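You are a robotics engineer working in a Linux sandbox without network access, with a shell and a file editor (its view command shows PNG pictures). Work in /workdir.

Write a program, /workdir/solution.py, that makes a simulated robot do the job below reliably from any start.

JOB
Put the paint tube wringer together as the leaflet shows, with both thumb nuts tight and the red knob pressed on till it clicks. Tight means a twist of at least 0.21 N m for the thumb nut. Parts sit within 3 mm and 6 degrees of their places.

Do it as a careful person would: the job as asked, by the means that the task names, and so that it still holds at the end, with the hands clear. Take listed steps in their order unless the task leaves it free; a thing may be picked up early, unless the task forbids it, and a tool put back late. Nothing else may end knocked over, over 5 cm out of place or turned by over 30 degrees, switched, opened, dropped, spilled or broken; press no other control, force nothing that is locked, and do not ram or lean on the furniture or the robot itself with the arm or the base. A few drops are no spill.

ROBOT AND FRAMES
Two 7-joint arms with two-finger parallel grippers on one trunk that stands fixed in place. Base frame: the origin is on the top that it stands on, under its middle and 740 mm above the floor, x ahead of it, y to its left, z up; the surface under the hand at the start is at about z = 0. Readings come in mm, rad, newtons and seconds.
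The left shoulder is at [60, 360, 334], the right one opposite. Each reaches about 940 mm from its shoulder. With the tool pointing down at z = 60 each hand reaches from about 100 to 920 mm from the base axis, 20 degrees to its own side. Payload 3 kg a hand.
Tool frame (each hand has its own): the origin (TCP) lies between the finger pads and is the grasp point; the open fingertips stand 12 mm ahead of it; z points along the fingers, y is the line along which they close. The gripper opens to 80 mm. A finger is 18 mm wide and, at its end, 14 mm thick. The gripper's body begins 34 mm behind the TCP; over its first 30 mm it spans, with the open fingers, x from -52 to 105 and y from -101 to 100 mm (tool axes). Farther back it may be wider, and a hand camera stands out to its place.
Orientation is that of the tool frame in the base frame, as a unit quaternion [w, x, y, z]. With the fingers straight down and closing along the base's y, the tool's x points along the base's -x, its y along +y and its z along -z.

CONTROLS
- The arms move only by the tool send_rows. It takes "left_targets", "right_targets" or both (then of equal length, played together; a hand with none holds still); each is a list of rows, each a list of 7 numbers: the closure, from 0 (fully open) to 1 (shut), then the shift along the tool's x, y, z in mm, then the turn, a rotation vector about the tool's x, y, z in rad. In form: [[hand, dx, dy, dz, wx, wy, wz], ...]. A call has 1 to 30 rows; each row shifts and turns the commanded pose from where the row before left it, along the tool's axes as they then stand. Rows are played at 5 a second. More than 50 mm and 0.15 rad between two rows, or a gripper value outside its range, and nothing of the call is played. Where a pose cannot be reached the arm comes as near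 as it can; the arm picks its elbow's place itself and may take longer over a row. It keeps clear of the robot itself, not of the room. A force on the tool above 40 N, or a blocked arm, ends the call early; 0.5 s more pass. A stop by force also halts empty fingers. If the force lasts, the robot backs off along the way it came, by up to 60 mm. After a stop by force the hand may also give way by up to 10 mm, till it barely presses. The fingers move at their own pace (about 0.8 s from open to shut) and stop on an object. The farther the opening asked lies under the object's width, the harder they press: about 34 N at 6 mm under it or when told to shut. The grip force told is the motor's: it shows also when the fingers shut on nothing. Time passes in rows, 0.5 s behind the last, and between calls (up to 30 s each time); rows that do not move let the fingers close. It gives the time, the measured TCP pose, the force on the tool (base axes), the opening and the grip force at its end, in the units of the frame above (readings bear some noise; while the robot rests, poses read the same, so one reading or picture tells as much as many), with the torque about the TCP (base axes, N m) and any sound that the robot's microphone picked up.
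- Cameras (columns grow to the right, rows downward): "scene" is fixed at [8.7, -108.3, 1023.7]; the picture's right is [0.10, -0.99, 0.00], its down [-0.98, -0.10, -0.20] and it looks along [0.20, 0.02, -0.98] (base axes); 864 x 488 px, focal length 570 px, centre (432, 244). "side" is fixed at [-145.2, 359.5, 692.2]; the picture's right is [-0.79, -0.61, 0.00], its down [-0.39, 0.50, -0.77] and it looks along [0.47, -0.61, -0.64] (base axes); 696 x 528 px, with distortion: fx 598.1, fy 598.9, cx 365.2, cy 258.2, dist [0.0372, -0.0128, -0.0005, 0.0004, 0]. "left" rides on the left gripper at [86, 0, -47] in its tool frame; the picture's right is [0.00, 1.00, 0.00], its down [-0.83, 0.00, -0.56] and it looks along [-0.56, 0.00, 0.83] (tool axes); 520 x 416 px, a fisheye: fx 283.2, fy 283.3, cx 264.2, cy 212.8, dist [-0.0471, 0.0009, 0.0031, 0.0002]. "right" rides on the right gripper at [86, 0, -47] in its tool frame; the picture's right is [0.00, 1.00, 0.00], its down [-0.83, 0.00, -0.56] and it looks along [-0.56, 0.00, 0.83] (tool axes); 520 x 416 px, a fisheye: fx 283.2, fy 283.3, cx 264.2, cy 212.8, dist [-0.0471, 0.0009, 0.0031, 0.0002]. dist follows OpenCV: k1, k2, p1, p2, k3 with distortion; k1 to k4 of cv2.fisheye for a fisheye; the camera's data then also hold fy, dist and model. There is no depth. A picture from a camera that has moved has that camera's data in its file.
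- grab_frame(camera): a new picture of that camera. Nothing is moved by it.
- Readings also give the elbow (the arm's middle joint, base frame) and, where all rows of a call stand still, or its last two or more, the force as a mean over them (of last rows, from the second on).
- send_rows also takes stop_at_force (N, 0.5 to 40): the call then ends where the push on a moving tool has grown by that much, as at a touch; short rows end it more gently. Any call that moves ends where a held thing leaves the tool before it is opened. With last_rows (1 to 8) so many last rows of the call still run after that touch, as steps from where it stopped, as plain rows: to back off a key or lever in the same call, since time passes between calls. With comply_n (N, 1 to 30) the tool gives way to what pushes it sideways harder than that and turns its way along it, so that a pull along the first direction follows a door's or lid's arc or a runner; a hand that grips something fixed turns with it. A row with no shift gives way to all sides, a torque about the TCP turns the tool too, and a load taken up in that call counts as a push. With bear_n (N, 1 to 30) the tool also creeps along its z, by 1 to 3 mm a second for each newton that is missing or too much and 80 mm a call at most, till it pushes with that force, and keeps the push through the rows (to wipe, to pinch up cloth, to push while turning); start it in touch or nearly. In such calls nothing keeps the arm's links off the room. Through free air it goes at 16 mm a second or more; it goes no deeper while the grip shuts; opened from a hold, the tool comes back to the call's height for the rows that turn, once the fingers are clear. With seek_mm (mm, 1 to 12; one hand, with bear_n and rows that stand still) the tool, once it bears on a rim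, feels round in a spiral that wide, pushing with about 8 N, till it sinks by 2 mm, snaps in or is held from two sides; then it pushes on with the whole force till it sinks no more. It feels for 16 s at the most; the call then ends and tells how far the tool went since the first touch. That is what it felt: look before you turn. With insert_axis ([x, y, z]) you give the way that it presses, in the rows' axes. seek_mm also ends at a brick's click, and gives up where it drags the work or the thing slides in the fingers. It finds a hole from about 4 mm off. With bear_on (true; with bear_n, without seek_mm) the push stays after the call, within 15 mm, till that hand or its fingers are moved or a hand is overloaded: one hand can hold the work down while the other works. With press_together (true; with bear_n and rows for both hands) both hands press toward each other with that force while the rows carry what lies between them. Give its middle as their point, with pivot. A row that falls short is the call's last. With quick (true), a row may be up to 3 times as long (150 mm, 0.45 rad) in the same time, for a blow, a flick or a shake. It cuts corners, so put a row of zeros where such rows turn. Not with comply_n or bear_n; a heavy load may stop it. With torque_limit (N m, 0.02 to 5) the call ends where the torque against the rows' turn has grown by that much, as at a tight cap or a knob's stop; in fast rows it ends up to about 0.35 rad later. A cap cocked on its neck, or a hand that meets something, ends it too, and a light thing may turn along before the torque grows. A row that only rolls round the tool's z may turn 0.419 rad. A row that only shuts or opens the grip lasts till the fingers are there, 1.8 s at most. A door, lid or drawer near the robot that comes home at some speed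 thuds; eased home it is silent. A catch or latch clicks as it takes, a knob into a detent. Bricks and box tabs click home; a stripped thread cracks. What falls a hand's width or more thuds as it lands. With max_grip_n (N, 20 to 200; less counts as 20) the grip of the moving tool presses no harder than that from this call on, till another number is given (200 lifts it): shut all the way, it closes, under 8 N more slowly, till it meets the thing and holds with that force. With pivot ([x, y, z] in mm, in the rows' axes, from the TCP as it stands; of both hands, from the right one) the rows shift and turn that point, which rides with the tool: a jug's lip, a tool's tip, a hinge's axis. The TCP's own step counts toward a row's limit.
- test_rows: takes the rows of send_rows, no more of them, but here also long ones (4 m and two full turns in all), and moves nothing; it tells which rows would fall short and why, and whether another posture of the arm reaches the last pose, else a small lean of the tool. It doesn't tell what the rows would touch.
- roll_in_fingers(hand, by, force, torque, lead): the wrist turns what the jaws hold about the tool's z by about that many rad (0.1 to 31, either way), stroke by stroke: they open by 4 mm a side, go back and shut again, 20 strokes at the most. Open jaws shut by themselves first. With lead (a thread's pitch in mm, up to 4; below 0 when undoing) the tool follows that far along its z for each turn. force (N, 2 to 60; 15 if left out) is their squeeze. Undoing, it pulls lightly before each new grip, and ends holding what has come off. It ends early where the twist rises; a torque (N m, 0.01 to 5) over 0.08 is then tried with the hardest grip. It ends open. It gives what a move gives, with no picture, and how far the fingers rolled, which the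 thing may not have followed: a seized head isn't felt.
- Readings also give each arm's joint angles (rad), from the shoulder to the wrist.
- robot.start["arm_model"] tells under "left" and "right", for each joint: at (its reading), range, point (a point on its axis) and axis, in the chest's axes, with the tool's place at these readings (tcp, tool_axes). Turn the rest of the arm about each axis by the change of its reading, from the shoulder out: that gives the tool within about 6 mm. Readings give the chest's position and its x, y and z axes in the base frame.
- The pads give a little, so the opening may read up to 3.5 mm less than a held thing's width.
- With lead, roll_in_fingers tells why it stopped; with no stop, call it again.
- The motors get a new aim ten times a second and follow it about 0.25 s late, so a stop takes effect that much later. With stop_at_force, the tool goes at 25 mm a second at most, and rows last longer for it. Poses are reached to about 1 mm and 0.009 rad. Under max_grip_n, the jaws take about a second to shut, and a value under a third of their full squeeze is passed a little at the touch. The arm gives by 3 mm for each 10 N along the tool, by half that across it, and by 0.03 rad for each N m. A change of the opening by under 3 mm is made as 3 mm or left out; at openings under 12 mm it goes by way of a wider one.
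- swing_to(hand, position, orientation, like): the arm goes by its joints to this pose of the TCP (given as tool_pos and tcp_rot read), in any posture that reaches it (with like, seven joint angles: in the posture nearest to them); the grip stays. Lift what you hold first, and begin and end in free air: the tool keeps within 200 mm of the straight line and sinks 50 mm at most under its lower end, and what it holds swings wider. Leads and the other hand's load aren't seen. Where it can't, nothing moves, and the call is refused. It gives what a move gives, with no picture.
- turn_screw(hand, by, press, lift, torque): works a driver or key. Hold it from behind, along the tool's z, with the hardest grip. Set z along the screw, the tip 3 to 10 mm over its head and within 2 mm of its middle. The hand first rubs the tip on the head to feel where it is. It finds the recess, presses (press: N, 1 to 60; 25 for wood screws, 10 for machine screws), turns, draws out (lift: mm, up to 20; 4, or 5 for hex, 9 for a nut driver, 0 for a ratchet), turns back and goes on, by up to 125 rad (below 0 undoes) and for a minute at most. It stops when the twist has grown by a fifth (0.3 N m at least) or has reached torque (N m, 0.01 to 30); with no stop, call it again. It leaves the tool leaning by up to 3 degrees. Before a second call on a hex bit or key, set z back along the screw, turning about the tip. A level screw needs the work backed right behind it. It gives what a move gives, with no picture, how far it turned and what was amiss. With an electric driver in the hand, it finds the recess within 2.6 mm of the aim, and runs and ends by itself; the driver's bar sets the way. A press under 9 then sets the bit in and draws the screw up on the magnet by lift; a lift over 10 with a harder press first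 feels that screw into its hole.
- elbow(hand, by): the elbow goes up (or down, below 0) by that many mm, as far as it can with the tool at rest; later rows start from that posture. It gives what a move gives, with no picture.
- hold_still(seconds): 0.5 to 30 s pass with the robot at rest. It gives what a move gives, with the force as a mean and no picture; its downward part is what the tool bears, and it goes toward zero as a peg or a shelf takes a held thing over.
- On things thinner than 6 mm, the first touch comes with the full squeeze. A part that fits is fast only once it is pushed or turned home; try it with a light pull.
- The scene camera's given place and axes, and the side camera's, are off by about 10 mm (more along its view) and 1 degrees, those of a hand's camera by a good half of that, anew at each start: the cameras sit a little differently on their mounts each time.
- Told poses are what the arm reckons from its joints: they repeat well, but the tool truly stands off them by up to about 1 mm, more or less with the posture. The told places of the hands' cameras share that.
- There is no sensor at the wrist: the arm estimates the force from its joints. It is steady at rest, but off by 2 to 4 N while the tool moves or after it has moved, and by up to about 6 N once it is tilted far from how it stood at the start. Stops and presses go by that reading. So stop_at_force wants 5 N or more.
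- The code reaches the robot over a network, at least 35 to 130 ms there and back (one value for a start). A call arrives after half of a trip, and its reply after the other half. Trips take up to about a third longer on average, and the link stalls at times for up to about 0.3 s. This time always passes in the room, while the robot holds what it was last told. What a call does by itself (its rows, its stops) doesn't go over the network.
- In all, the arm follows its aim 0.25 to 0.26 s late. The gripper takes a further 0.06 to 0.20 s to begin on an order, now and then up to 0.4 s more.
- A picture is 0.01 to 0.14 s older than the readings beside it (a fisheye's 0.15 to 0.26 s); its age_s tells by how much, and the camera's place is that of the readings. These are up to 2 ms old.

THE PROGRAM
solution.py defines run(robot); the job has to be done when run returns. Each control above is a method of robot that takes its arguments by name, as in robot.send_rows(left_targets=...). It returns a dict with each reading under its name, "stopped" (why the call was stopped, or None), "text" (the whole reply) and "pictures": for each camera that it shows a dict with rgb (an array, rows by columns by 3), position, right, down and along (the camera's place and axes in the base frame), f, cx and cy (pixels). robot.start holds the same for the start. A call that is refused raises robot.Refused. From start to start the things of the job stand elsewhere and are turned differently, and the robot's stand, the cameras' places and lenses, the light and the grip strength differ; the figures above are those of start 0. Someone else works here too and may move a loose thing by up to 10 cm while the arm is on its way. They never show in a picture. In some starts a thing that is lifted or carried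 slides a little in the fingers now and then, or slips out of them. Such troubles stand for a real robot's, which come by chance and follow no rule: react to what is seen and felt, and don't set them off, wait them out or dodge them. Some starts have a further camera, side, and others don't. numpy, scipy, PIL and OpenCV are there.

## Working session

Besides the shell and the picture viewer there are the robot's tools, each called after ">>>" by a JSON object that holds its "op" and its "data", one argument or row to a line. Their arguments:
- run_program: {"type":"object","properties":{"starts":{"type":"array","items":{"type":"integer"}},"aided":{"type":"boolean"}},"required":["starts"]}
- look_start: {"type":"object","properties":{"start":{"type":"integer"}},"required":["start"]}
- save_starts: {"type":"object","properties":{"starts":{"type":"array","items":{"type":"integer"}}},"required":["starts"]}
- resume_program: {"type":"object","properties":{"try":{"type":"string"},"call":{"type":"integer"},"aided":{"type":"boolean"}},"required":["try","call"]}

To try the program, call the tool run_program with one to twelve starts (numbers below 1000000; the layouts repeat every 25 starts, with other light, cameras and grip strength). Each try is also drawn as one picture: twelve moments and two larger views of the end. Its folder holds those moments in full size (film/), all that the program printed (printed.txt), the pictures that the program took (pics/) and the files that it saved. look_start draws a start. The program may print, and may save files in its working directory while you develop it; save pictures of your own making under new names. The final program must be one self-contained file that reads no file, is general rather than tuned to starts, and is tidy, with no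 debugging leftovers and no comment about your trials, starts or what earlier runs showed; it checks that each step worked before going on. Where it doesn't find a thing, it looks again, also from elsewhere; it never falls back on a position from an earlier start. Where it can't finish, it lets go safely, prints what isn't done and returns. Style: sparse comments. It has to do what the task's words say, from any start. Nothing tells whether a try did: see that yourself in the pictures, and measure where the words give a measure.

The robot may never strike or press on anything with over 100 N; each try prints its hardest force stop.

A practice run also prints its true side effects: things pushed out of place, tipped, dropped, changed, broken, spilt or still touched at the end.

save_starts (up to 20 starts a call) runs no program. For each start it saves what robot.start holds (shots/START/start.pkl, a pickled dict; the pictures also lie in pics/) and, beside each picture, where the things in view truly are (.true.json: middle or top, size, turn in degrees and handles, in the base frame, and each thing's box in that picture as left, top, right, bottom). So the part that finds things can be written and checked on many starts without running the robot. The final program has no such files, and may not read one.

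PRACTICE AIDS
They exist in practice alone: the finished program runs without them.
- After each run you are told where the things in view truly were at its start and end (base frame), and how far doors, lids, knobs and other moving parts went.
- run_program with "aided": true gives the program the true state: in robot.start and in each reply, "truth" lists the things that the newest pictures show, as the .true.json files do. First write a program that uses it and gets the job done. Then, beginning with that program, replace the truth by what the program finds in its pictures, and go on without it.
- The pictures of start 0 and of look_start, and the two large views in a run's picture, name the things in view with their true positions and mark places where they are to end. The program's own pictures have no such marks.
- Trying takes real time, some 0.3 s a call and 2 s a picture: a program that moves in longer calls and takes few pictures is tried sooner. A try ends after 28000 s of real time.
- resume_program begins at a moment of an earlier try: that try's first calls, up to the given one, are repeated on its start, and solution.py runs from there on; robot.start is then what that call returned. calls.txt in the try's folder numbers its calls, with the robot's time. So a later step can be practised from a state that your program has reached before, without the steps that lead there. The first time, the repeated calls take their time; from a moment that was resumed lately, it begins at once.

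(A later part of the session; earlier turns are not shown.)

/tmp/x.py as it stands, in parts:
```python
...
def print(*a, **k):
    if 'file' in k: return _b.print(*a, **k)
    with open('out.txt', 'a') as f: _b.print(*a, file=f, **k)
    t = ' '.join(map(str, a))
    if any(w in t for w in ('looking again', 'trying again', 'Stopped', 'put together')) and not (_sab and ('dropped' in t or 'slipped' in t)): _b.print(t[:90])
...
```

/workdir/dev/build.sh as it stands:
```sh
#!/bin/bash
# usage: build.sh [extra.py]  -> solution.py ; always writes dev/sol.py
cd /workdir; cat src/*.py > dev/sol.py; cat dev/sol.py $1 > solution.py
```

>>> {"op": "run_program", "data": {
  "starts": [1000,1102,1204,1306,1408,1510,1612,1714,1816,1918,2020,2122]
}}

```text
start 1000: the program ran to its end; ended at 1225 s after 546 calls; force stops 0; side effects: none; picture: runs/046_start1000/film.png
truly, at the start (base frame, mm): long axle roller middle [159.0, -7.0, 24.0], turned 14.0 degrees; short axle roller middle [103.0, -12.0, 24.0], turned 14.0 degrees; brass pressure block middle [270.0, -48.0, 9.0], turned -101.0 degrees; brass pressure block middle [119.0, -491.0, 9.0], turned -95.0 degrees; bridge plate middle [265.0, -318.0, 4.0], turned -62.0 degrees; tube guide middle [134.0, -217.0, 8.0], turned 179.0 degrees; thumb nut middle [376.0, -203.0, 8.0], turned 109.0 degrees; thumb nut middle [419.0, -491.0, 8.0], turned -48.0 degrees; red hand knob middle [397.0, -75.0, 29.0], turned 119.0 degrees; wringer leaflet middle [568.0, -96.0, 133.0], turned -89.0 degrees; wheel chock middle [391.0, -63.0, 12.0], turned -61.0 degrees
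truly, at the end (base frame, mm): long axle roller middle [310.0, -159.0, 44.0], turned 0.0 degrees; short axle roller middle [310.0, -150.0, 67.0], turned -180.0 degrees; brass pressure block middle [310.0, -104.0, 81.0], turned -90.0 degrees; brass pressure block middle [310.0, -194.0, 81.0], turned 90.0 degrees; bridge plate middle [309.0, -150.0, 95.0], turned -90.0 degrees; tube guide middle [267.0, -150.0, 58.0], turned -90.0 degrees; thumb nut middle [293.0, -195.0, 106.0], turned -122.0 degrees; thumb nut middle [327.0, -105.0, 106.0], turned 112.0 degrees; red hand knob middle [311.0, -216.0, 44.0], turned -180.0 degrees; pink mold half middle [306.0, 608.0, 13.0], turned -87.0 degrees; wooden wedge middle [255.0, 528.0, 8.0], turned -87.0 degrees; blue mold half middle [216.0, 608.0, 10.0], turned -87.0 degrees; pressure plate middle [399.0, 555.0, 5.0], turned -92.0 degrees; wooden wedge middle [255.0, 484.0, 8.0], turned -94.0 degrees
The wringer is put together.

start 1102: the program ran to its end; ended at 1262 s after 577 calls; force stops 0; side effects: none; picture: runs/046_start1102/film.png
truly, at the start (base frame, mm): long axle roller middle [147.0, -140.0, 24.0], turned -4.0 degrees; short axle roller middle [92.0, -127.0, 24.0], turned -4.0 degrees; brass pressure block middle [300.0, -120.0, 9.0], turned -53.0 degrees; brass pressure block middle [300.0, -489.0, 9.0], turned -82.0 degrees; bridge plate middle [375.0, -446.0, 4.0], turned -103.0 degrees; tube guide middle [376.0, -605.0, 8.0], turned -170.0 degrees; thumb nut middle [369.0, -285.0, 8.0], turned -160.0 degrees; thumb nut middle [257.0, -341.0, 8.0], turned -86.0 degrees; red hand knob middle [342.0, -42.0, 29.0], turned 91.0 degrees; wheel chock middle [342.0, -29.0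, 12.0], turned -89.0 degrees; wringer leaflet middle [546.0, -293.0, 133.0], turned -85.0 degrees
truly, at the end (base frame, mm): long axle roller middle [310.0, -259.0, 44.0], turned 0.0 degrees; short axle roller middle [310.0, -250.0, 68.0], turned 0.0 degrees; brass pressure block middle [310.0, -205.0, 81.0], turned -90.0 degrees; brass pressure block middle [310.0, -295.0, 81.0], turned -90.0 degrees; bridge plate middle [311.0, -250.0, 95.0], turned -90.0 degrees; tube guide middle [267.0, -250.0, 58.0], turned 90.0 degrees; thumb nut middle [293.0, -295.0, 106.0], turned 46.0 degrees; thumb nut middle [327.0, -205.0, 106.0], turned -88.0 degrees; red hand knob middle [310.0, -316.0, 44.0], turned 180.0 degrees; pink mold half middle [306.0, 508.0, 13.0], turned -87.0 degrees; pressure plate middle [399.0, 455.0, 5.0], turned -92.0 degrees; wooden wedge middle [255.0, 428.0, 8.0], turned -87.0 degrees
the brass block slipped out of the fingers; looking again
The wringer is put together.

start 1204: the program ran to its end; ended at 1314 s after 615 calls; force stops 0; side effects: none; picture: runs/046_start1204/film.png
truly, at the start (base frame, mm): long axle roller middle [196.0, -173.0, 24.0], turned 33.0 degrees; short axle roller middle [144.0, -196.0, 24.0], turned 33.0 degrees; brass pressure block middle [391.0, -554.0, 9.0], turned 71.0 degrees; brass pressure block middle [49.0, -524.0, 9.0], turned -97.0 degrees; bridge plate middle [245.0, -569.0, 4.0], turned -128.0 degrees; tube guide middle [75.0, -760.0, 8.0], turned -52.0 degrees; thumb nut middle [219.0, -699.0, 8.0], turned 62.0 degrees; thumb nut middle [82.0, -634.0, 8.0], turned 104.0 degrees; red hand knob middle [403.0, -140.0, 29.0], turned 81.0 degrees; wheel chock middle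 [405.0, -127.0, 12.0], turned -99.0 degrees; wringer leaflet middle [544.0, -453.0, 133.0], turned -92.0 degrees
truly, at the end (base frame, mm): long axle roller middle [310.0, -359.0, 44.0], turned 0.0 degrees; short axle roller middle [310.0, -350.0, 68.0], turned 0.0 degrees; brass pressure block middle [310.0, -305.0, 81.0], turned 90.0 degrees; brass pressure block middle [310.0, -395.0, 81.0], turned 90.0 degrees; bridge plate middle [310.0, -350.0, 95.0], turned -90.0 degrees; tube guide middle [267.0, -350.0, 58.0], turned 90.0 degrees; thumb nut middle [293.0, -395.0, 106.0], turned -143.0 degrees; thumb nut middle [327.0, -305.0, 106.0], turned -169.0 degrees; red hand knob middle [311.0, -416.0, 44.0], turned 173.0 degrees; wringer leaflet middle [544.0, -453.0, 133.0], turned -92.0 degrees
the thumb nut is not between the fingers; looking again
The wringer is put together.

start 1306: the program ran to its end; ended at 1464 s after 689 calls; force stops 0; side effects: none; picture: runs/046_start1306/film.png
truly, at the start (base frame, mm): long axle roller middle [206.0, -208.0, 24.0], turned 22.0 degrees; short axle roller middle [151.0, -221.0, 24.0], turned 22.0 degrees; brass pressure block middle [278.0, -471.0, 9.0], turned -88.0 degrees; brass pressure block middle [363.0, -263.0, 9.0], turned 167.0 degrees; bridge plate middle [206.0, -557.0, 4.0], turned -80.0 degrees; tube guide middle [339.0, -646.0, 8.0], turned 135.0 degrees; thumb nut middle [202.0, -715.0, 8.0], turned -100.0 degrees; thumb nut middle [191.0, -408.0, 8.0], turned 143.0 degrees; red hand knob middle [356.0, -133.0, 29.0], turned 125.0 degrees; wringer leaflet middle [537.0, -313.0, 133.0], turned -90.0 degrees; wheel chock middle [349.0, -123.0, 12.0], turned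 -55.0 degrees; roller cradle middle [178.0, -210.0, 14.0], turned -68.0 degrees
truly, at the end (base frame, mm): long axle roller middle [311.0, -359.0, 44.0], turned 0.0 degrees; short axle roller middle [310.0, -350.0, 67.0], turned 1.0 degrees; brass pressure block middle [311.0, -394.0, 81.0], turned -90.0 degrees; brass pressure block middle [310.0, -305.0, 81.0], turned 90.0 degrees; bridge plate middle [311.0, -350.0, 95.0], turned 90.0 degrees; tube guide middle [268.0, -350.0, 58.0], turned -90.0 degrees; thumb nut middle [327.0, -305.0, 106.0], turned 154.0 degrees; thumb nut middle [293.0, -395.0, 106.0], turned 22.0 degrees; red hand knob middle [311.0, -416.0, 44.0], turned -180.0 degrees
the brass block may not lie as it was put down; looking again
the brass block is not between the fingers; looking again
The wringer is put together.

start 1408: the program ran to its end; ended at 1524 s after 783 calls; force stops 0; side effects: none; picture: runs/046_start1408/film.png
truly, at the start (base frame, mm): long axle roller middle [241.0, -11.0, 24.0], turned 30.0 degrees; short axle roller middle [188.0, -32.0, 24.0], turned 30.0 degrees; brass pressure block middle [247.0, -372.0, 9.0], turned -83.0 degrees; brass pressure block middle [247.0, -157.0, 9.0], turned -2.0 degrees; bridge plate middle [210.0, -471.0, 4.0], turned -96.0 degrees; tube guide middle [401.0, -280.0, 8.0], turned 178.0 degrees; thumb nut middle [142.0, -223.0, 8.0], turned -171.0 degrees; thumb nut middle [199.0, -648.0, 8.0], turned 152.0 degrees; red hand knob middle [362.0, -133.0, 29.0], turned 100.0 degrees; wringer leaflet middle [588.0, -313.0, 133.0], turned -87.0 degrees; wheel chock middle [360.0, -120.0, 12.0], turned -80.0 degrees
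truly, at the end (base frame, mm): long axle roller middle [310.0, -259.0, 44.0], turned 0.0 degrees; short axle roller middle [310.0, -249.0, 68.0], turned 180.0 degrees; brass pressure block middle [310.0, -295.0, 81.0], turned -90.0 degrees; brass pressure block middle [310.0, -205.0, 81.0], turned -90.0 degrees; bridge plate middle [310.0, -250.0, 95.0], turned -90.0 degrees; tube guide middle [267.0, -250.0, 58.0], turned 90.0 degrees; thumb nut middle [293.0, -295.0, 106.0], turned -35.0 degrees; thumb nut middle [327.0, -205.0, 106.0], turned -152.0 degrees; red hand knob middle [310.0, -316.0, 44.0], turned 0.0 degrees; pink mold half middle [306.0, 508.0, 13.0], turned -87.0 degrees; mold board middle [310.0, 680.0, 45.0], turned -90.0 degrees; blue mold half middle [216.0, 508.0, 10.0], turned -87.0 degrees; pressure plate middle [399.0, 455.0, 5.0], turned -92.0 degrees; wooden wedge middle [255.0, 428.0, 8.0], turned -87.0 degrees
the brass block is not where it was; looking again
the left arm found no way; looking again
the fingers did not close well on the brass block; looking again
The wringer is put together.

start 1510: the program ran to its end; ended at 1478 s after 749 calls; force stops 0; side effects: none; picture: runs/046_start1510/film.png
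truly, at the start (base frame, mm): long axle roller middle [184.0, -133.0, 24.0], turned -35.0 degrees; short axle roller middle [144.0, -93.0, 24.0], turned -35.0 degrees; brass pressure block middle [418.0, -176.0, 9.0], turned -140.0 degrees; brass pressure block middle [328.0, -341.0, 9.0], turned -156.0 degrees; bridge plate middle [281.0, -483.0, 4.0], turned -73.0 degrees; tube guide middle [321.0, -618.0, 8.0], turned 12.0 degrees; thumb nut middle [233.0, -338.0, 8.0], turned 89.0 degrees; thumb nut middle [192.0, -397.0, 8.0], turned -138.0 degrees; red hand knob middle [376.0, -26.0, 29.0], turned 109.0 degrees; wringer leaflet middle [597.0, -260.0, 133.0], turned -96.0 degrees; wheel chock middle [371.0, -14.0, 12.0], turned -71.0 degrees
truly, at the end (base frame, mm): long axle roller middle [310.0, -259.0, 44.0], turned 0.0 degrees; short axle roller middle [310.0, -250.0, 68.0], turned 180.0 degrees; brass pressure block middle [310.0, -205.0, 81.0], turned -90.0 degrees; brass pressure block middle [310.0, -295.0, 81.0], turned -90.0 degrees; bridge plate middle [310.0, -249.0, 95.0], turned 90.0 degrees; tube guide middle [267.0, -250.0, 58.0], turned -90.0 degrees; thumb nut middle [293.0, -295.0, 106.0], turned -137.0 degrees; thumb nut middle [327.0, -205.0, 106.0], turned 144.0 degrees; red hand knob middle [310.0, -316.0, 44.0], turned 180.0 degrees; pink mold half middle [306.0, 508.0, 13.0], turned -87.0 degrees; mold board middle [310.0, 680.0, 45.0], turned -90.0 degrees; blue mold half middle [216.0, 508.0, 10.0], turned -87.0 degrees; pressure plate middle [399.0, 455.0, 5.0], turned -92.0 degrees; wooden wedge middle [255.0, 428.0, 8.0], turned -87.0 degrees
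the right arm was stopped: stopped (right hand): the held thing left the tool; the commanded pose is now the measured one; looking again
the thumb nut slipped out of the fingers; looking again
the right arm was stopped: stopped (right hand): the held thing left the tool; the commanded pose is now the measured one; looking again
the thumb nut may not lie as it was put down; looking again
the thumb nut is not between the fingers; looking again
The wringer is put together.

start 1612: the program ran to its end; ended at 1564 s after 725 calls; force stops 0; side effects: none; picture: runs/046_start1612/film.png
truly, at the start (base frame, mm): long axle roller middle [271.0, -219.0, 24.0], turned -3.0 degrees; short axle roller middle [215.0, -207.0, 24.0], turned -3.0 degrees; brass pressure block middle [157.0, -613.0, 9.0], turned -60.0 degrees; brass pressure block middle [173.0, -290.0, 9.0], turned 152.0 degrees; bridge plate middle [333.0, -563.0, 4.0], turned -87.0 degrees; tube guide middle [405.0, -408.0, 8.0], turned -131.0 degrees; thumb nut middle [215.0, -648.0, 8.0], turned -25.0 degrees; thumb nut middle [252.0, -806.0, 8.0], turned 164.0 degrees; red hand knob middle [263.0, -111.0, 29.0], turned 82.0 degrees; wringer leaflet middle [577.0, -292.0, 133.0], turned -90.0 degrees; roller cradle middle [244.0, -208.0, 14.0], turned -93.0 degrees; wheel chock middle [265.0, -98.0, 12.0], turned -98.0 degrees
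truly, at the end (base frame, mm): long axle roller middle [310.0, -359.0, 44.0], turned 0.0 degrees; short axle roller middle [310.0, -350.0, 68.0], turned -180.0 degrees; brass pressure block middle [310.0, -395.0, 81.0], turned 90.0 degrees; brass pressure block middle [310.0, -305.0, 81.0], turned -90.0 degrees; bridge plate middle [311.0, -350.0, 95.0], turned 90.0 degrees; tube guide middle [267.0, -350.0, 58.0], turned -90.0 degrees; thumb nut middle [293.0, -395.0, 106.0], turned 13.0 degrees; thumb nut middle [327.0, -305.0, 106.0], turned -37.0 degrees; red hand knob middle [310.0, -416.0, 44.0], turned 180.0 degrees
the brass block is not between the fingers; looking again
the right arm was stopped: stopped (right hand): the held thing left the tool; the commanded pose is now the measured one; trying again
the brass block slipped out of the fingers; looking again
the brass block may not lie as it was put down; looking again
the brass block may not lie as it was put down; looking again
The wringer is put together.

start 1714: the program ran to its end; ended at 1035 s after 496 calls; force stops 0; side effects: none; picture: runs/046_start1714/film.png
truly, at the start (base frame, mm): long axle roller middle [231.0, -30.0, 24.0], turned -3.0 degrees; short axle roller middle [176.0, -17.0, 24.0], turned -3.0 degrees; brass pressure block middle [386.0, -154.0, 9.0], turned 172.0 degrees; brass pressure block middle [210.0, -393.0, 9.0], turned -121.0 degrees; bridge plate middle [394.0, -438.0, 4.0], turned -89.0 degrees; tube guide middle [191.0, -232.0, 8.0], turned -49.0 degrees; thumb nut middle [303.0, -506.0, 8.0], turned 160.0 degrees; thumb nut middle [309.0, -584.0, 8.0], turned 51.0 degrees; red hand knob middle [415.0, -44.0, 29.0], turned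 60.0 degrees; wheel chock middle [421.0, -33.0, 12.0], turned -120.0 degrees; wringer leaflet middle [587.0, -339.0, 133.0], turned -84.0 degrees; roller cradle middle [204.0, -19.0, 14.0], turned -93.0 degrees
truly, at the end (base frame, mm): long axle roller middle [310.0, -259.0, 44.0], turned 0.0 degrees; short axle roller middle [310.0, -250.0, 67.0], turned 0.0 degrees; brass pressure block middle [310.0, -295.0, 81.0], turned -90.0 degrees; brass pressure block middle [310.0, -205.0, 81.0], turned 90.0 degrees; bridge plate middle [310.0, -250.0, 95.0], turned -90.0 degrees; tube guide middle [267.0, -250.0, 58.0], turned -89.0 degrees; thumb nut middle [293.0, -295.0, 106.0], turned 107.0 degrees; thumb nut middle [327.0, -205.0, 106.0], turned 104.0 degrees; red hand knob middle [310.0, -316.0, 44.0], turned 177.0 degrees; pressure plate middle [399.0, 455.0, 5.0], turned -92.0 degrees
The wringer is put together.

start 1816: the program ran to its end; ended at 1449 s after 576 calls; force stops 0; side effects: none; picture: runs/046_start1816/film.png
truly, at the start (base frame, mm): long axle roller middle [266.0, -135.0, 24.0], turned -11.0 degrees; short axle roller middle [213.0, -115.0, 24.0], turned -11.0 degrees; brass pressure block middle [289.0, -443.0, 9.0], turned -7.0 degrees; brass pressure block middle [292.0, -253.0, 9.0], turned -139.0 degrees; bridge plate middle [290.0, -591.0, 4.0], turned -78.0 degrees; tube guide middle [406.0, -278.0, 8.0], turned -114.0 degrees; thumb nut middle [380.0, -483.0, 8.0], turned 132.0 degrees; thumb nut middle [169.0, -439.0, 8.0], turned 116.0 degrees; red hand knob middle [363.0, -141.0, 29.0], turned 120.0 degrees; wringer leaflet middle [584.0, -254.0, 133.0], turned -96.0 degrees; wheel chock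 middle [356.0, -129.0, 12.0], turned -60.0 degrees
truly, at the end (base frame, mm): long axle roller middle [310.0, -359.0, 44.0], turned -1.0 degrees; short axle roller middle [310.0, -350.0, 67.0], turned 180.0 degrees; brass pressure block middle [310.0, -305.0, 81.0], turned 90.0 degrees; brass pressure block middle [310.0, -395.0, 81.0], turned -90.0 degrees; bridge plate middle [311.0, -350.0, 95.0], turned 90.0 degrees; tube guide middle [268.0, -350.0, 58.0], turned 90.0 degrees; thumb nut middle [327.0, -305.0, 106.0], turned -77.0 degrees; thumb nut middle [293.0, -395.0, 106.0], turned 101.0 degrees; red hand knob middle [310.0, -416.0, 44.0], turned 179.0 degrees; mold board middle [310.0, 580.0, 45.0], turned -90.0 degrees; pink mold half middle [306.0, 408.0, 13.0], turned -87.0 degrees
the right arm was stopped: stopped (right hand): the held thing left the tool; the commanded pose is now the measured one; looking again
the tube guide slipped out of the fingers; looking again
the right arm found no way; trying again
The wringer is put together.

start 1918: the program ran to its end; ended at 1207 s after 552 calls; force stops 0; side effects: none; picture: runs/046_start1918/film.png
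truly, at the start (base frame, mm): long axle roller middle [216.0, -140.0, 24.0], turned -17.0 degrees; short axle roller middle [165.0, -115.0, 24.0], turned -17.0 degrees; brass pressure block middle [170.0, -562.0, 9.0], turned 50.0 degrees; brass pressure block middle [107.0, -251.0, 9.0], turned 176.0 degrees; bridge plate middle [359.0, -397.0, 4.0], turned -60.0 degrees; tube guide middle [396.0, -235.0, 8.0], turned 36.0 degrees; thumb nut middle [319.0, -600.0, 8.0], turned -151.0 degrees; thumb nut middle [332.0, -549.0, 8.0], turned -174.0 degrees; red hand knob middle [378.0, -55.0, 29.0], turned 127.0 degrees; wringer leaflet middle [585.0, -253.0, 133.0], turned -83.0 degrees; wheel chock middle [370.0, -45.0, 12.0], turned -53.0 degrees
truly, at the end (base frame, mm): long axle roller middle [310.0, -259.0, 44.0], turned 1.0 degrees; short axle roller middle [310.0, -250.0, 68.0], turned 0.0 degrees; brass pressure block middle [310.0, -205.0, 81.0], turned 90.0 degrees; brass pressure block middle [310.0, -295.0, 81.0], turned -90.0 degrees; bridge plate middle [311.0, -250.0, 95.0], turned 90.0 degrees; tube guide middle [267.0, -250.0, 58.0], turned 90.0 degrees; thumb nut middle [327.0, -205.0, 106.0], turned -157.0 degrees; thumb nut middle [293.0, -295.0, 106.0], turned -150.0 degrees; red hand knob middle [311.0, -316.0, 44.0], turned 1.0 degrees; pressure plate middle [399.0, 455.0, 5.0], turned -92.0 degrees
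The wringer is put together.

start 2020: the program ran to its end; ended at 973 s after 447 calls; force stops 1, the hardest at 52 N; side effects: none; picture: runs/046_start2020/film.png
truly, at the start (base frame, mm): long axle roller middle [133.0, -167.0, 24.0], turned -27.0 degrees; short axle roller middle [87.0, -133.0, 24.0], turned -27.0 degrees; brass pressure block middle [239.0, -563.0, 9.0], turned -129.0 degrees; brass pressure block middle [281.0, -524.0, 9.0], turned 65.0 degrees; bridge plate middle [316.0, -434.0, 4.0], turned -82.0 degrees; tube guide middle [420.0, -252.0, 8.0], turned -94.0 degrees; thumb nut middle [160.0, -561.0, 8.0], turned -29.0 degrees; thumb nut middle [117.0, -624.0, 8.0], turned -155.0 degrees; red hand knob middle [263.0, -11.0, 29.0], turned 76.0 degrees; wringer leaflet middle [594.0, -209.0, 133.0], turned -99.0 degrees; wheel chock middle [266.0, 2.0, 12.0], turned -104.0 degrees
truly, at the end (base frame, mm): long axle roller middle [310.0, -259.0, 44.0], turned 1.0 degrees; short axle roller middle [310.0, -250.0, 68.0], turned 0.0 degrees; brass pressure block middle [310.0, -205.0, 81.0], turned -90.0 degrees; brass pressure block middle [310.0, -295.0, 81.0], turned 90.0 degrees; bridge plate middle [310.0, -249.0, 95.0], turned -90.0 degrees; tube guide middle [267.0, -250.0, 58.0], turned -90.0 degrees; thumb nut middle [293.0, -295.0, 106.0], turned 40.0 degrees; thumb nut middle [327.0, -205.0, 106.0], turned 154.0 degrees; red hand knob middle [311.0, -316.0, 44.0], turned 179.0 degrees; pink mold half middle [306.0, 508.0, 13.0], turned -87.0 degrees; mold board middle [310.0, 680.0, 45.0], turned -90.0 degrees; pressure plate middle [399.0, 455.0, 5.0], turned -92.0 degrees; wooden wedge middle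 [255.0, 428.0, 8.0], turned -87.0 degrees
the right arm was stopped: stopped (right hand): the force on the tool passed its limit at 52 N (the readings are from after the stop); the commanded pose is now the measured one; looking again
The wringer is put together.

start 2122: the program ran to its end; ended at 1263 s after 598 calls; force stops 0; side effects: none; picture: runs/046_start2122/film.png
truly, at the start (base frame, mm): long axle roller middle [160.0, 2.0, 24.0], turned -14.0 degrees; short axle roller middle [108.0, 25.0, 24.0], turned -14.0 degrees; brass pressure block middle [373.0, -172.0, 9.0], turned 132.0 degrees; brass pressure block middle [232.0, -427.0, 9.0], turned 57.0 degrees; bridge plate middle [324.0, -364.0, 4.0], turned -98.0 degrees; tube guide middle [156.0, -179.0, 8.0], turned -11.0 degrees; thumb nut middle [249.0, -258.0, 8.0], turned -111.0 degrees; thumb nut middle [408.0, -424.0, 8.0], turned 165.0 degrees; red hand knob middle [394.0, -70.0, 29.0], turned 93.0 degrees; wringer leaflet middle [579.0, -152.0, 133.0], turned -96.0 degrees; wheel chock middle [393.0, -57.0, 12.0], turned -87.0 degrees
truly, at the end (base frame, mm): long axle roller middle [310.0, -159.0, 44.0], turned 0.0 degrees; short axle roller middle [310.0, -150.0, 67.0], turned 180.0 degrees; brass pressure block middle [310.0, -195.0, 81.0], turned 90.0 degrees; brass pressure block middle [310.0, -105.0, 81.0], turned 90.0 degrees; bridge plate middle [311.0, -150.0, 95.0], turned 90.0 degrees; tube guide middle [267.0, -149.0, 58.0], turned 90.0 degrees; thumb nut middle [293.0, -195.0, 106.0], turned -101.0 degrees; thumb nut middle [327.0, -105.0, 106.0], turned -49.0 degrees; red hand knob middle [310.0, -216.0, 44.0], turned 0.0 degrees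; pink mold half middle [306.0, 608.0, 13.0], turned -87.0 degrees; wooden wedge middle [255.0, 528.0, 8.0], turned -87.0 degrees; blue mold half middle [216.0, 608.0, 10.0], turned -87.0 degrees; pressure plate middle [399.0, 555.0, 5.0], turned -92.0 degrees; wooden wedge middle [255.0, 484.0, 8.0], turned -94.0 degrees
the red knob may not lie as it was put down; looking again
The wringer is put together.
```

```bash
cd /workdir; ls runs/046_start2020 runs/046_start2020/pics | head -30; head -c 1200 runs/046_start2020/calls.txt; echo; grep -n -i -E 'stop|limit' runs/046_start2020/calls.txt | grep -i -E '52 N|limit' | cut -c1-400 | head
```

```text
runs/046_start2020:
calls.txt
film
film.png
pics
printed.txt
solution.py

runs/046_start2020/pics:
000_left.json
000_left.png
000_right.json
000_right.png
000_scene.json
000_scene.png
000_side.json
000_side.png
011_right.json
011_right.png
014_right.json
014_right.png
023_right.json
023_right.png
027_right.json
027_right.png
030_right.json
030_right.png
039_right.json
039_right.png
048_right.json
1 1.6 s send_rows
2 2.8 s swing_to
3 4.1 s swing_to
4 6.2 s swing_to
5 7.6 s swing_to
6 9.5 s swing_to
7 12.5 s swing_to
8 13.6 s hold_still
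9 13.7 s grab_frame
10 15.4 s swing_to
11 16.5 s hold_still
12 16.6 s grab_frame
13 17.8 s swing_to
14 19.0 s swing_to
15 20.4 s swing_to
16 21.7 s swing_to
17 22.8 s swing_to
18 23.9 s hold_still
19 23.9 s grab_frame
20 28.3 s swing_to
21 29.5 s hold_still
22 29.6 s grab_frame
23 31.1 s swing_to
24 32.4 s hold_still
25 32.5 s grab_frame
26 33.7 s swing_to
27 35.0 s swing_to
28 36.5 s swing_to
29 38.0 s swing_to
30 39.0 s swing_to
31 40.1 s hold_still
32 40.2 s grab_frame
33 45.1 s swing_to
34 46.7 s swing_to
35 48.6 s swing_to
36 50.3 s swing_to
37 51.4 s swing_to
38 52.5 s hold_still
39 52.6 s grab_frame
40 54.7 s swing_to
41 55.7 s hold_still
42 55.8 s grab_frame
43 57.4 s swing_to
44 58.4 s hold_still
45 58.5 s grab_frame
46 63.8 s swing_to
47 64.9 s hold_still
48 65.0 s grab_frame
49 96.2 s send_rows
50 97.5 s swing_to
51 99.0 s swing_to
52 100.5 s swing_to
53 101.9 s swing_to
54 103.3 s swing_to
55 103.4 s test_rows
56 104.5 s hold_still
57 104.6 s grab_frame
58 106.0 s send_rows
59 109.9 s send_rows
60 111.0 s hold_still
61 111.1 s grab
```

View /workdir/runs/046_start2020/film.png

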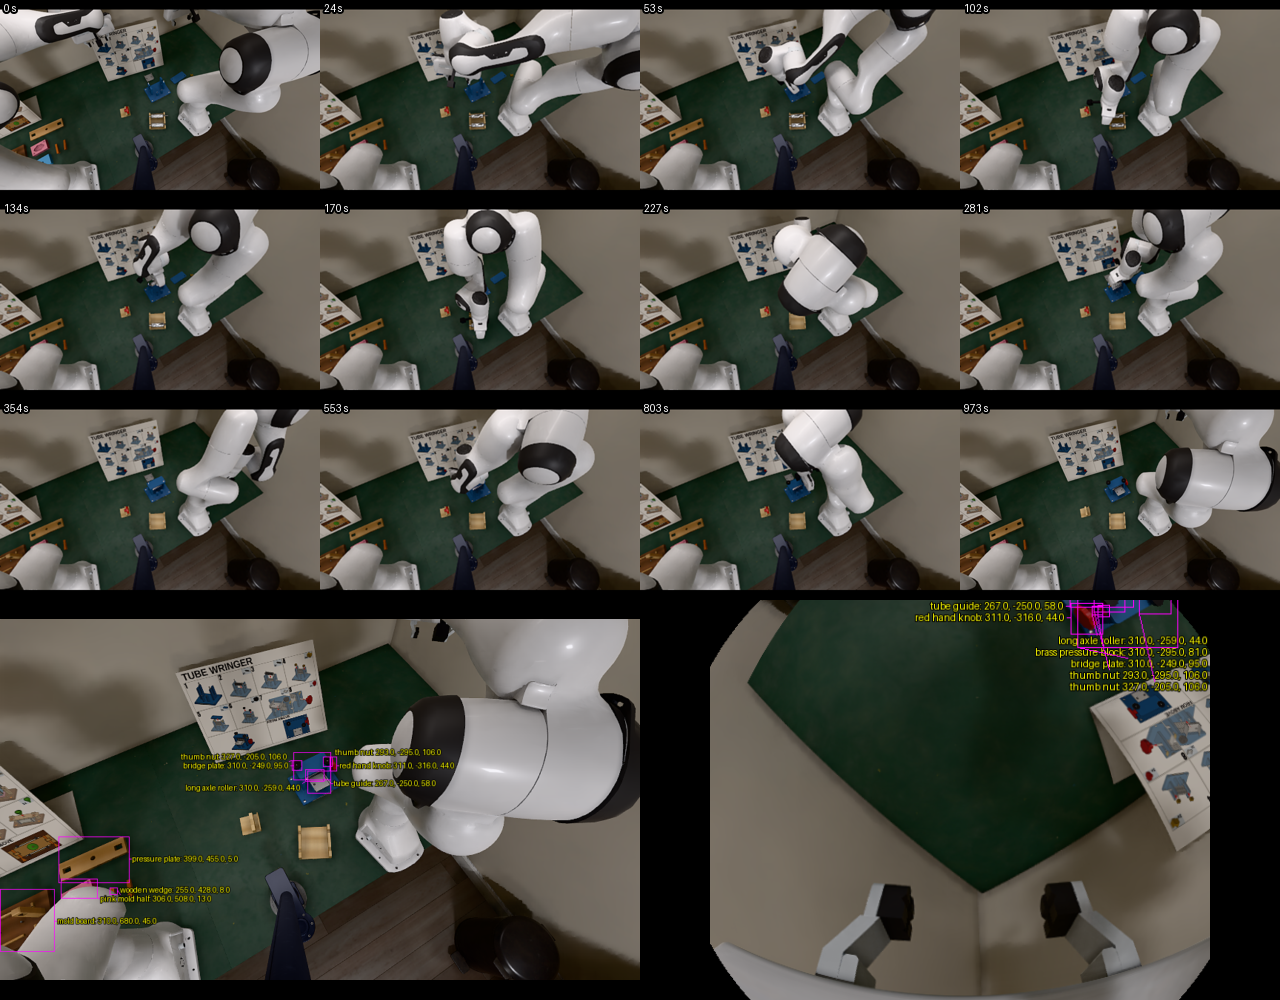

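```bash
cd /workdir && cat runs/046_start2020/printed.txt; awk '{n[NR]=$0; k[NR]=$4} END{for(i=1;i<NR;i++) if(k[i]=="hold_still" && k[i+1]!="grab_frame") print n[i-1] " / " n[i] " / " n[i+1]}' runs/046_start2020/calls.txt; ls runs/046_start2020/pics/*.png | xargs -n1 basename | tr '\n' ' '; grep -n 'roll_in' runs/046_start2020/calls.txt | tr '\n' ';'
```

```text
the right arm was stopped: stopped (right hand): the force on the tool passed its limit at 52 N (the readings are from after the stop); the commanded pose is now the measured one; looking again
The wringer is put together.
273 563.0 s swing_to / 274 564.1 s hold_still / 275 566.9 s swing_to
435 962.9 s send_rows / 436 963.9 s hold_still / 437 965.4 s swing_to
000_left.png 000_right.png 000_scene.png 000_side.png 011_right.png 014_right.png 023_right.png 027_right.png 030_right.png 039_right.png 048_right.png 051_right.png 055_right.png 059_right.png 070_right.png 075_right.png 092_right.png 096_right.png 107_right.png 115_right.png 121_right.png 135_right.png 138_right.png 148_right.png 157_right.png 162_right.png 175_right.png 178_right.png 188_right.png 198_right.png 203_right.png 212_right.png 215_right.png 228_right.png 235_right.png 239_right.png 250_right.png 253_right.png 264_right.png 274_right.png 278_right.png 290_right.png 293_right.png 319_right.png 322_right.png 326_right.png 332_right.png 337_right.png 350_right.png 353_right.png 384_right.png 388_right.png 405_right.png 409_right.png 421_right.png 427_right.png 434_right.png 439_right.png 448_right.png 451_right.png 456_right.png 460_right.png 473_right.png 476_right.png 259:259 451.7 s roll_in_fingers;262:262 518.3 s roll_in_fingers;265:265 538.0 s roll_in_fingers;268:268 552.7 s roll_in_fingers;317:317 686.9 s roll_in_fingers;320:320 753.9 s roll_in_fingers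;323:323 783.6 s roll_in_fingers;326:326 802.6 s roll_in_fingers;327:327 815.0 s roll_in_fingers;
```

```bash
cd /workdir && sed -n 266,280p runs/046_start2020/calls.txt; cat > solution.py <<'EOF'
def run(robot):
    print(robot.start['text'][:900])
    robot.hold_still(seconds=0.5)
    for c in ('scene', 'side', 'right'):
        robot.grab_frame(camera=c)
EOF
```

```text
266 538.8 s send_rows
267 539.7 s send_rows
268 552.7 s roll_in_fingers
269 557.5 s send_rows
270 558.3 s send_rows
271 559.1 s send_rows
272 561.4 s send_rows
273 563.0 s swing_to
274 564.1 s hold_still
275 566.9 s swing_to
276 569.4 s swing_to
277 570.5 s hold_still
278 570.5 s grab_frame
279 574.8 s swing_to
280 575.8 s hold_still
```

>>> {"op": "resume_program", "data": {
  "try": "046_start2020",
  "call": 273,
  "aided": true
}}

```text
start 2020: the program ran to its end; ended at 615 s after 4 calls; force stops 1, the hardest at 51 N; side effects: tw nut2 is still touched; picture: runs/047_start2020/film.png
truly, at the start (base frame, mm): long axle roller middle [133.0, -167.0, 24.0], turned -27.0 degrees; short axle roller middle [87.0, -133.0, 24.0], turned -27.0 degrees; brass pressure block middle [239.0, -563.0, 9.0], turned -129.0 degrees; brass pressure block middle [281.0, -524.0, 9.0], turned 65.0 degrees; bridge plate middle [316.0, -434.0, 4.0], turned -82.0 degrees; tube guide middle [420.0, -252.0, 8.0], turned -94.0 degrees; thumb nut middle [160.0, -561.0, 8.0], turned -29.0 degrees; thumb nut middle [117.0, -624.0, 8.0], turned -155.0 degrees; red hand knob middle [263.0, -11.0, 29.0], turned 76.0 degrees; wringer leaflet middle [594.0, -209.0, 133.0], turned -99.0 degrees; wheel chock middle [266.0, 2.0, 12.0], turned -104.0 degrees
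truly, at the end (base frame, mm): long axle roller middle [310.0, -260.0, 44.0], turned 0.0 degrees; short axle roller middle [310.0, -251.0, 68.0], turned 0.0 degrees; brass pressure block middle [310.0, -205.0, 81.0], turned -90.0 degrees; bridge plate middle [310.0, -249.0, 95.0], turned -90.0 degrees; tube guide middle [420.0, -252.0, 8.0], turned -94.0 degrees; thumb nut middle [160.0, -561.0, 8.0], turned -29.0 degrees; thumb nut middle [327.0, -205.0, 106.0], turned 154.0 degrees; red hand knob middle [263.0, -11.0, 29.0], turned 76.0 degrees; wheel chock middle [266.0, 2.0, 12.0], turned -104.0 degrees; wringer leaflet middle [594.0, -209.0, 133.0], turned -99.0 degrees; roller cradle middle [113.0, -146.0, 14.0], turned -117.0 degrees; pink mold half middle [306.0, 508.0, 13.0], turned -87.0 degrees; mold board middle [310.0, 680.0, 45.0], turned -90.0 degrees; pressure plate middle [399.0, 455.0, 5.0], turned -92.0 degrees; wooden wedge middle [255.0, 428.0, 8.0], turned -87.0 degrees
clock: 613.7
left_tool_pos: [313.1, 571.9, 420.1]
left_tcp_rot: [0.0, -0.343, 0.939, 0.001]
left_wrist_force: [0.8, 0.5, -1.8]
left_moment: [0.1, 0.0, -0.01]
left_gripper_width: 80.1
left_finger_force: 0.0
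left_joint angles: [-0.675, -0.735, -0.016, 2.508, -0.012, 1.368, 0.016]
left_elbow: [-58.0, 266.8, 624.1]
right_tool_pos: [337.3, -207.4, 121.5]
right_tcp_rot: [0.016, 0.869, 0.491, -0.054]
right_wrist_force: [-1.3, 2.8, -1.9]
right_moment: [-0.09, 0.01, 0.06]
right_gripper_width: 48.3
right_finger_force: 2.2
right_joint angles: [-0.726, -0.827, 1.504, 2.824, 1.107, 0.946, 1.876]
right_elbow: [-57.1, -146.8, 551.9]
chest position: [0.1, 0.1, 333.9]
chest axes: [[1.0, 0.0, 0.0], [0.0, 1.0, 0.0], [0.0, 0.0, 1.0]]
head pan, tilt: [-0.51, 1.166]
stops so far: 1, the hardest at 51 N
stopped (right hand): the force on the tool passed its limit at 51 N (the readings are from after the stop);
```

>>> {"op": "resume_program", "data": {
  "try": "046_start2020",
  "call": 272,
  "aided": true
}}

```text
start 2020: the program ran to its end; ended at 614 s after 4 calls; force stops 0; side effects: none; picture: runs/048_start2020/film.png
truly, at the start (base frame, mm): long axle roller middle [133.0, -167.0, 24.0], turned -27.0 degrees; short axle roller middle [87.0, -133.0, 24.0], turned -27.0 degrees; brass pressure block middle [239.0, -563.0, 9.0], turned -129.0 degrees; brass pressure block middle [281.0, -524.0, 9.0], turned 65.0 degrees; bridge plate middle [316.0, -434.0, 4.0], turned -82.0 degrees; tube guide middle [420.0, -252.0, 8.0], turned -94.0 degrees; thumb nut middle [160.0, -561.0, 8.0], turned -29.0 degrees; thumb nut middle [117.0, -624.0, 8.0], turned -155.0 degrees; red hand knob middle [263.0, -11.0, 29.0], turned 76.0 degrees; wringer leaflet middle [594.0, -209.0, 133.0], turned -99.0 degrees; wheel chock middle [266.0, 2.0, 12.0], turned -104.0 degrees
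truly, at the end (base frame, mm): long axle roller middle [310.0, -260.0, 44.0], turned 0.0 degrees; short axle roller middle [310.0, -251.0, 68.0], turned 0.0 degrees; brass pressure block middle [310.0, -205.0, 81.0], turned -90.0 degrees; bridge plate middle [310.0, -249.0, 95.0], turned -90.0 degrees; tube guide middle [420.0, -252.0, 8.0], turned -94.0 degrees; thumb nut middle [160.0, -561.0, 8.0], turned -29.0 degrees; thumb nut middle [327.0, -205.0, 106.0], turned 154.0 degrees; red hand knob middle [263.0, -11.0, 29.0], turned 76.0 degrees; wheel chock middle [266.0, 2.0, 12.0], turned -104.0 degrees; roller cradle middle [113.0, -146.0, 14.0], turned -117.0 degrees; wringer leaflet middle [594.0, -209.0, 133.0], turned -99.0 degrees; pink mold half middle [306.0, 508.0, 13.0], turned -87.0 degrees; mold board middle [310.0, 680.0, 45.0], turned -90.0 degrees; pressure plate middle [399.0, 455.0, 5.0], turned -92.0 degrees; wooden wedge middle [255.0, 428.0, 8.0], turned -87.0 degrees
clock: 612.1
left_tool_pos: [312.8, 571.8, 420.1]
left_tcp_rot: [-0.001, -0.343, 0.939, 0.001]
left_wrist_force: [0.2, -0.7, -2.4]
left_mean force: [0.14, -0.68, -2.38]
left_moment: [0.25, -0.07, 0.0]
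left_gripper_width: 80.1
left_finger_force: 0.1
left_joint angles: [-0.675, -0.735, -0.016, 2.508, -0.012, 1.368, 0.014]
left_elbow: [-58.0, 267.0, 624.0]
right_tool_pos: [325.1, -204.5, 129.4]
right_tcp_rot: [0.005, 0.936, 0.353, -0.001]
right_wrist_force: [1.5, -2.2, -1.4]
right_mean force: [1.57, -2.17, -1.4]
right_moment: [0.0, 0.15, 0.01]
right_gripper_width: 39.5
right_finger_force: 0.1
right_joint angles: [-0.623, -1.178, 1.506, 2.887, 1.396, 1.203, 2.073]
right_elbow: [-127.2, -123.9, 459.9]
right joints allow a turn about the tool's z of: [0.0, -6.283]
chest position: [0.0, 0.1, 333.9]
chest axes: [[1.0, 0.0, 0.0], [0.0, 1.0, 0.0], [0.0, 0.0, 1.0]]
head pan, tilt: [-0.51, 1.166]
```

```bash
cd /workdir; ls; ls src; cat dev/final.sh; cat dev/res.sh; wc -l src/*
```

```text
dev
out
pics
runs
shots
solution.py
src
start0
a_math.py
b_kin.py
c_room.py
d_arm.py
e_shapes.py
f_kinds.py
g_view.py
g_wfind.py
h_plan.py
i_survey.py
j_job.py
#!/bin/bash
cd /workdir; dev/build.sh; cat src/*.py | grep -v '# dbg' > solution.py
#!/bin/bash
# res.sh TRY STEP CALL | res.sh (fresh)
cd /workdir; if [ -n "$1" ]; then echo "$1 $2 $3" > dev/resume.txt; else rm -f dev/resume.txt; fi; dev/build.sh dev/r_log.py
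   101 src/a_math.py
   136 src/b_kin.py
   202 src/c_room.py
   119 src/d_arm.py
   140 src/e_shapes.py
   162 src/f_kinds.py
   169 src/g_view.py
   128 src/g_wfind.py
   240 src/h_plan.py
   256 src/i_survey.py
   466 src/j_job.py
  2119 total
```

```bash
cd /workdir; cat src/d_arm.py
```

```text
# ---------------------------------------------------------------- arm control

class Arm:
    def __init__(self, robot, side):
        self.robot, self.side = robot, side
        self.chain = Chain(robot.start, side)
        self.lens = np.eye(4)
        self.calibrated = False
        self.parked = np.eye(4)
        self.closure = 0.0
        self.held = self.in_hand = self.as_taken = self.held_width = None
        self.way_out = []
        self.clicked = False
        self.read(robot.start)

    def read(self, reply):
        self.reply = reply
        w, x, y, z = reply[self.side + '_tcp_rot']
        self.tool = pose(reply[self.side + '_tool_pos'], Rotation.from_quat([x, y, z, w]).as_matrix())
        self.q = np.array(reply[self.side + '_joint angles'])
        self.width = reply[self.side + '_gripper_width']
        self.force = np.array(reply[self.side + '_wrist_force'])
        heard = reply.get('text', '').partition('heard:')[2].partition('\n')[0]
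        self.clicked |= 'click' in heard or 'snap' in heard
        return reply['stopped']

    def rows(self, waypoints, speed):
        rows, at = [], self.tool
        for target in waypoints:
            distance, angle = apart(at, target)
            n = max(1, int(np.ceil(max(distance / (speed / 5), angle / min(8, speed / 10)))))
            for i in range(n):
                step = inverse(between(at, target, i / n)) @ between(at, target, (i + 1) / n)
                rows.append([self.closure, *step[:3, 3].tolist(), *rotvec(step[:3, :3]).tolist()])
            at = target
        return rows

    def play(self, rows, **options):
        for i in range(0, len(rows), 30):
            if self.read(self.robot.send_rows(**{self.side + '_targets': rows[i:i + 30]}, **options)):
                break
        return self.reply['stopped']

    def still(self, count=1):
        return [[self.closure] + [0.0] * 6] * count

    def move(self, *waypoints, speed=100, **options):
        return self.play(self.rows(waypoints, speed) + self.still(), **options)

    def feel_to(self, target):
        """Goes on gently, and fails at a touch well short of the target."""
        self.way_out.append(self.tool)
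        back = np.eye(4) if self.held else stand_off(target, self.tool)
        detour = [back @ self.tool, back @ target] if np.linalg.norm(back[:3, 3]) > 2 else []
        if self.move(*detour, target, speed=50, stop_at_force=8) and apart(self.tool, target)[0] > 2.5:
            raise Failed(f'the {self.side} hand met something on its way')

    def back_out(self):
        if self.way_out and not self.held:
            back = stand_off(self.tool, self.way_out[-1])
            if np.linalg.norm(back[:3, 3]) > 2:
                self.way_out = [back @ tool for tool in self.way_out + [self.tool]]
        while self.way_out:
            target = self.way_out.pop()
            if self.move(target, speed=50, stop_at_force=15):
                self.move(target, speed=25, stop_at_force=25)

    def settle_at(self, target, speed, tolerance):
        for attempt in range(5):
            if self.move(target, speed=speed):
                raise Failed(f'the {self.side} hand was stopped: {self.reply["stopped"]}')
            if max(apart(self.tool, target)) < tolerance + 0.1 * attempt:
                return
        if max(apart(self.tool, target)) > 2:
            raise Failed(f'the {self.side} hand cannot reach its pose')

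    def can_follow(self, waypoints):
        text = self.robot.test_rows(**{self.side + '_targets': self.rows(waypoints, 100)[:30]})['text']
        return 'would fall short' not in text

    def open_to(self, width, **options):
        self.closure = float(np.clip(1 - width / 80, 0, 1))
        self.play(self.still(), **options)

    def press(self, way, force, seek):
        self.play(self.still(10), bear_n=force, seek_mm=seek, insert_axis=(way @ self.tool[:3, :3]).tolist())

    def roll(self, **options):
        """Turns what is between the fingers clockwise, and tells whether the torque asked for was reached."""
        stopped = self.read(self.robot.roll_in_fingers(hand=self.side, **options))
        self.closure = 1 - self.width / 80
        print('  roll:', options, self.tool[:3, 3], self.q[4:], self.reply.get('fingers rolled'), stopped)  # dbg
        return 'torque asked for' in str(stopped)

    def swing(self, q, target=None):
        """Goes straight in joint space, in hops short enough for the arm to make no detour. Tells if it got there."""
        chain, line = self.chain, np.linspace(self.q, q, 11)
        track = chain.forward(line)[:, :3, 3]
        bulge = np.linalg.norm(track - np.linspace(track[0], track[-1], 11), axis=1).max()
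        if bulge < 100 and track[:, 2].min() > min(track[0, 2], track[-1, 2]) - 25:
            goal = chain.forward(q) if target is None else target
            x, y, z, w = Rotation.from_matrix(goal[:3, :3]).as_quat().tolist()
            try:
                if self.read(self.robot.swing_to(hand=self.side, position=goal[:3, 3].tolist(),
                                                 orientation=[w, x, y, z], like=q.tolist())):
                    raise Failed(f'the {self.side} arm was stopped: {self.reply["stopped"]}')
                reached, wanted = chain.balls(chain.links(np.array([self.q, q])))
                return np.linalg.norm(reached - wanted, axis=1).max() < 60
            except self.robot.Refused:
                if np.abs(q - self.q).max() < 0.3:
                    return False
        return self.swing(line[5]) and self.swing(q, target)

    def links(self):
        upper = self.chain.ball_link > 0
        return Boxes(poses=pose(self.chain.balls(self.chain.links(self.q))[upper]),
                     halves=np.outer(self.chain.ball_radius[upper], [0.85] * 3))
```

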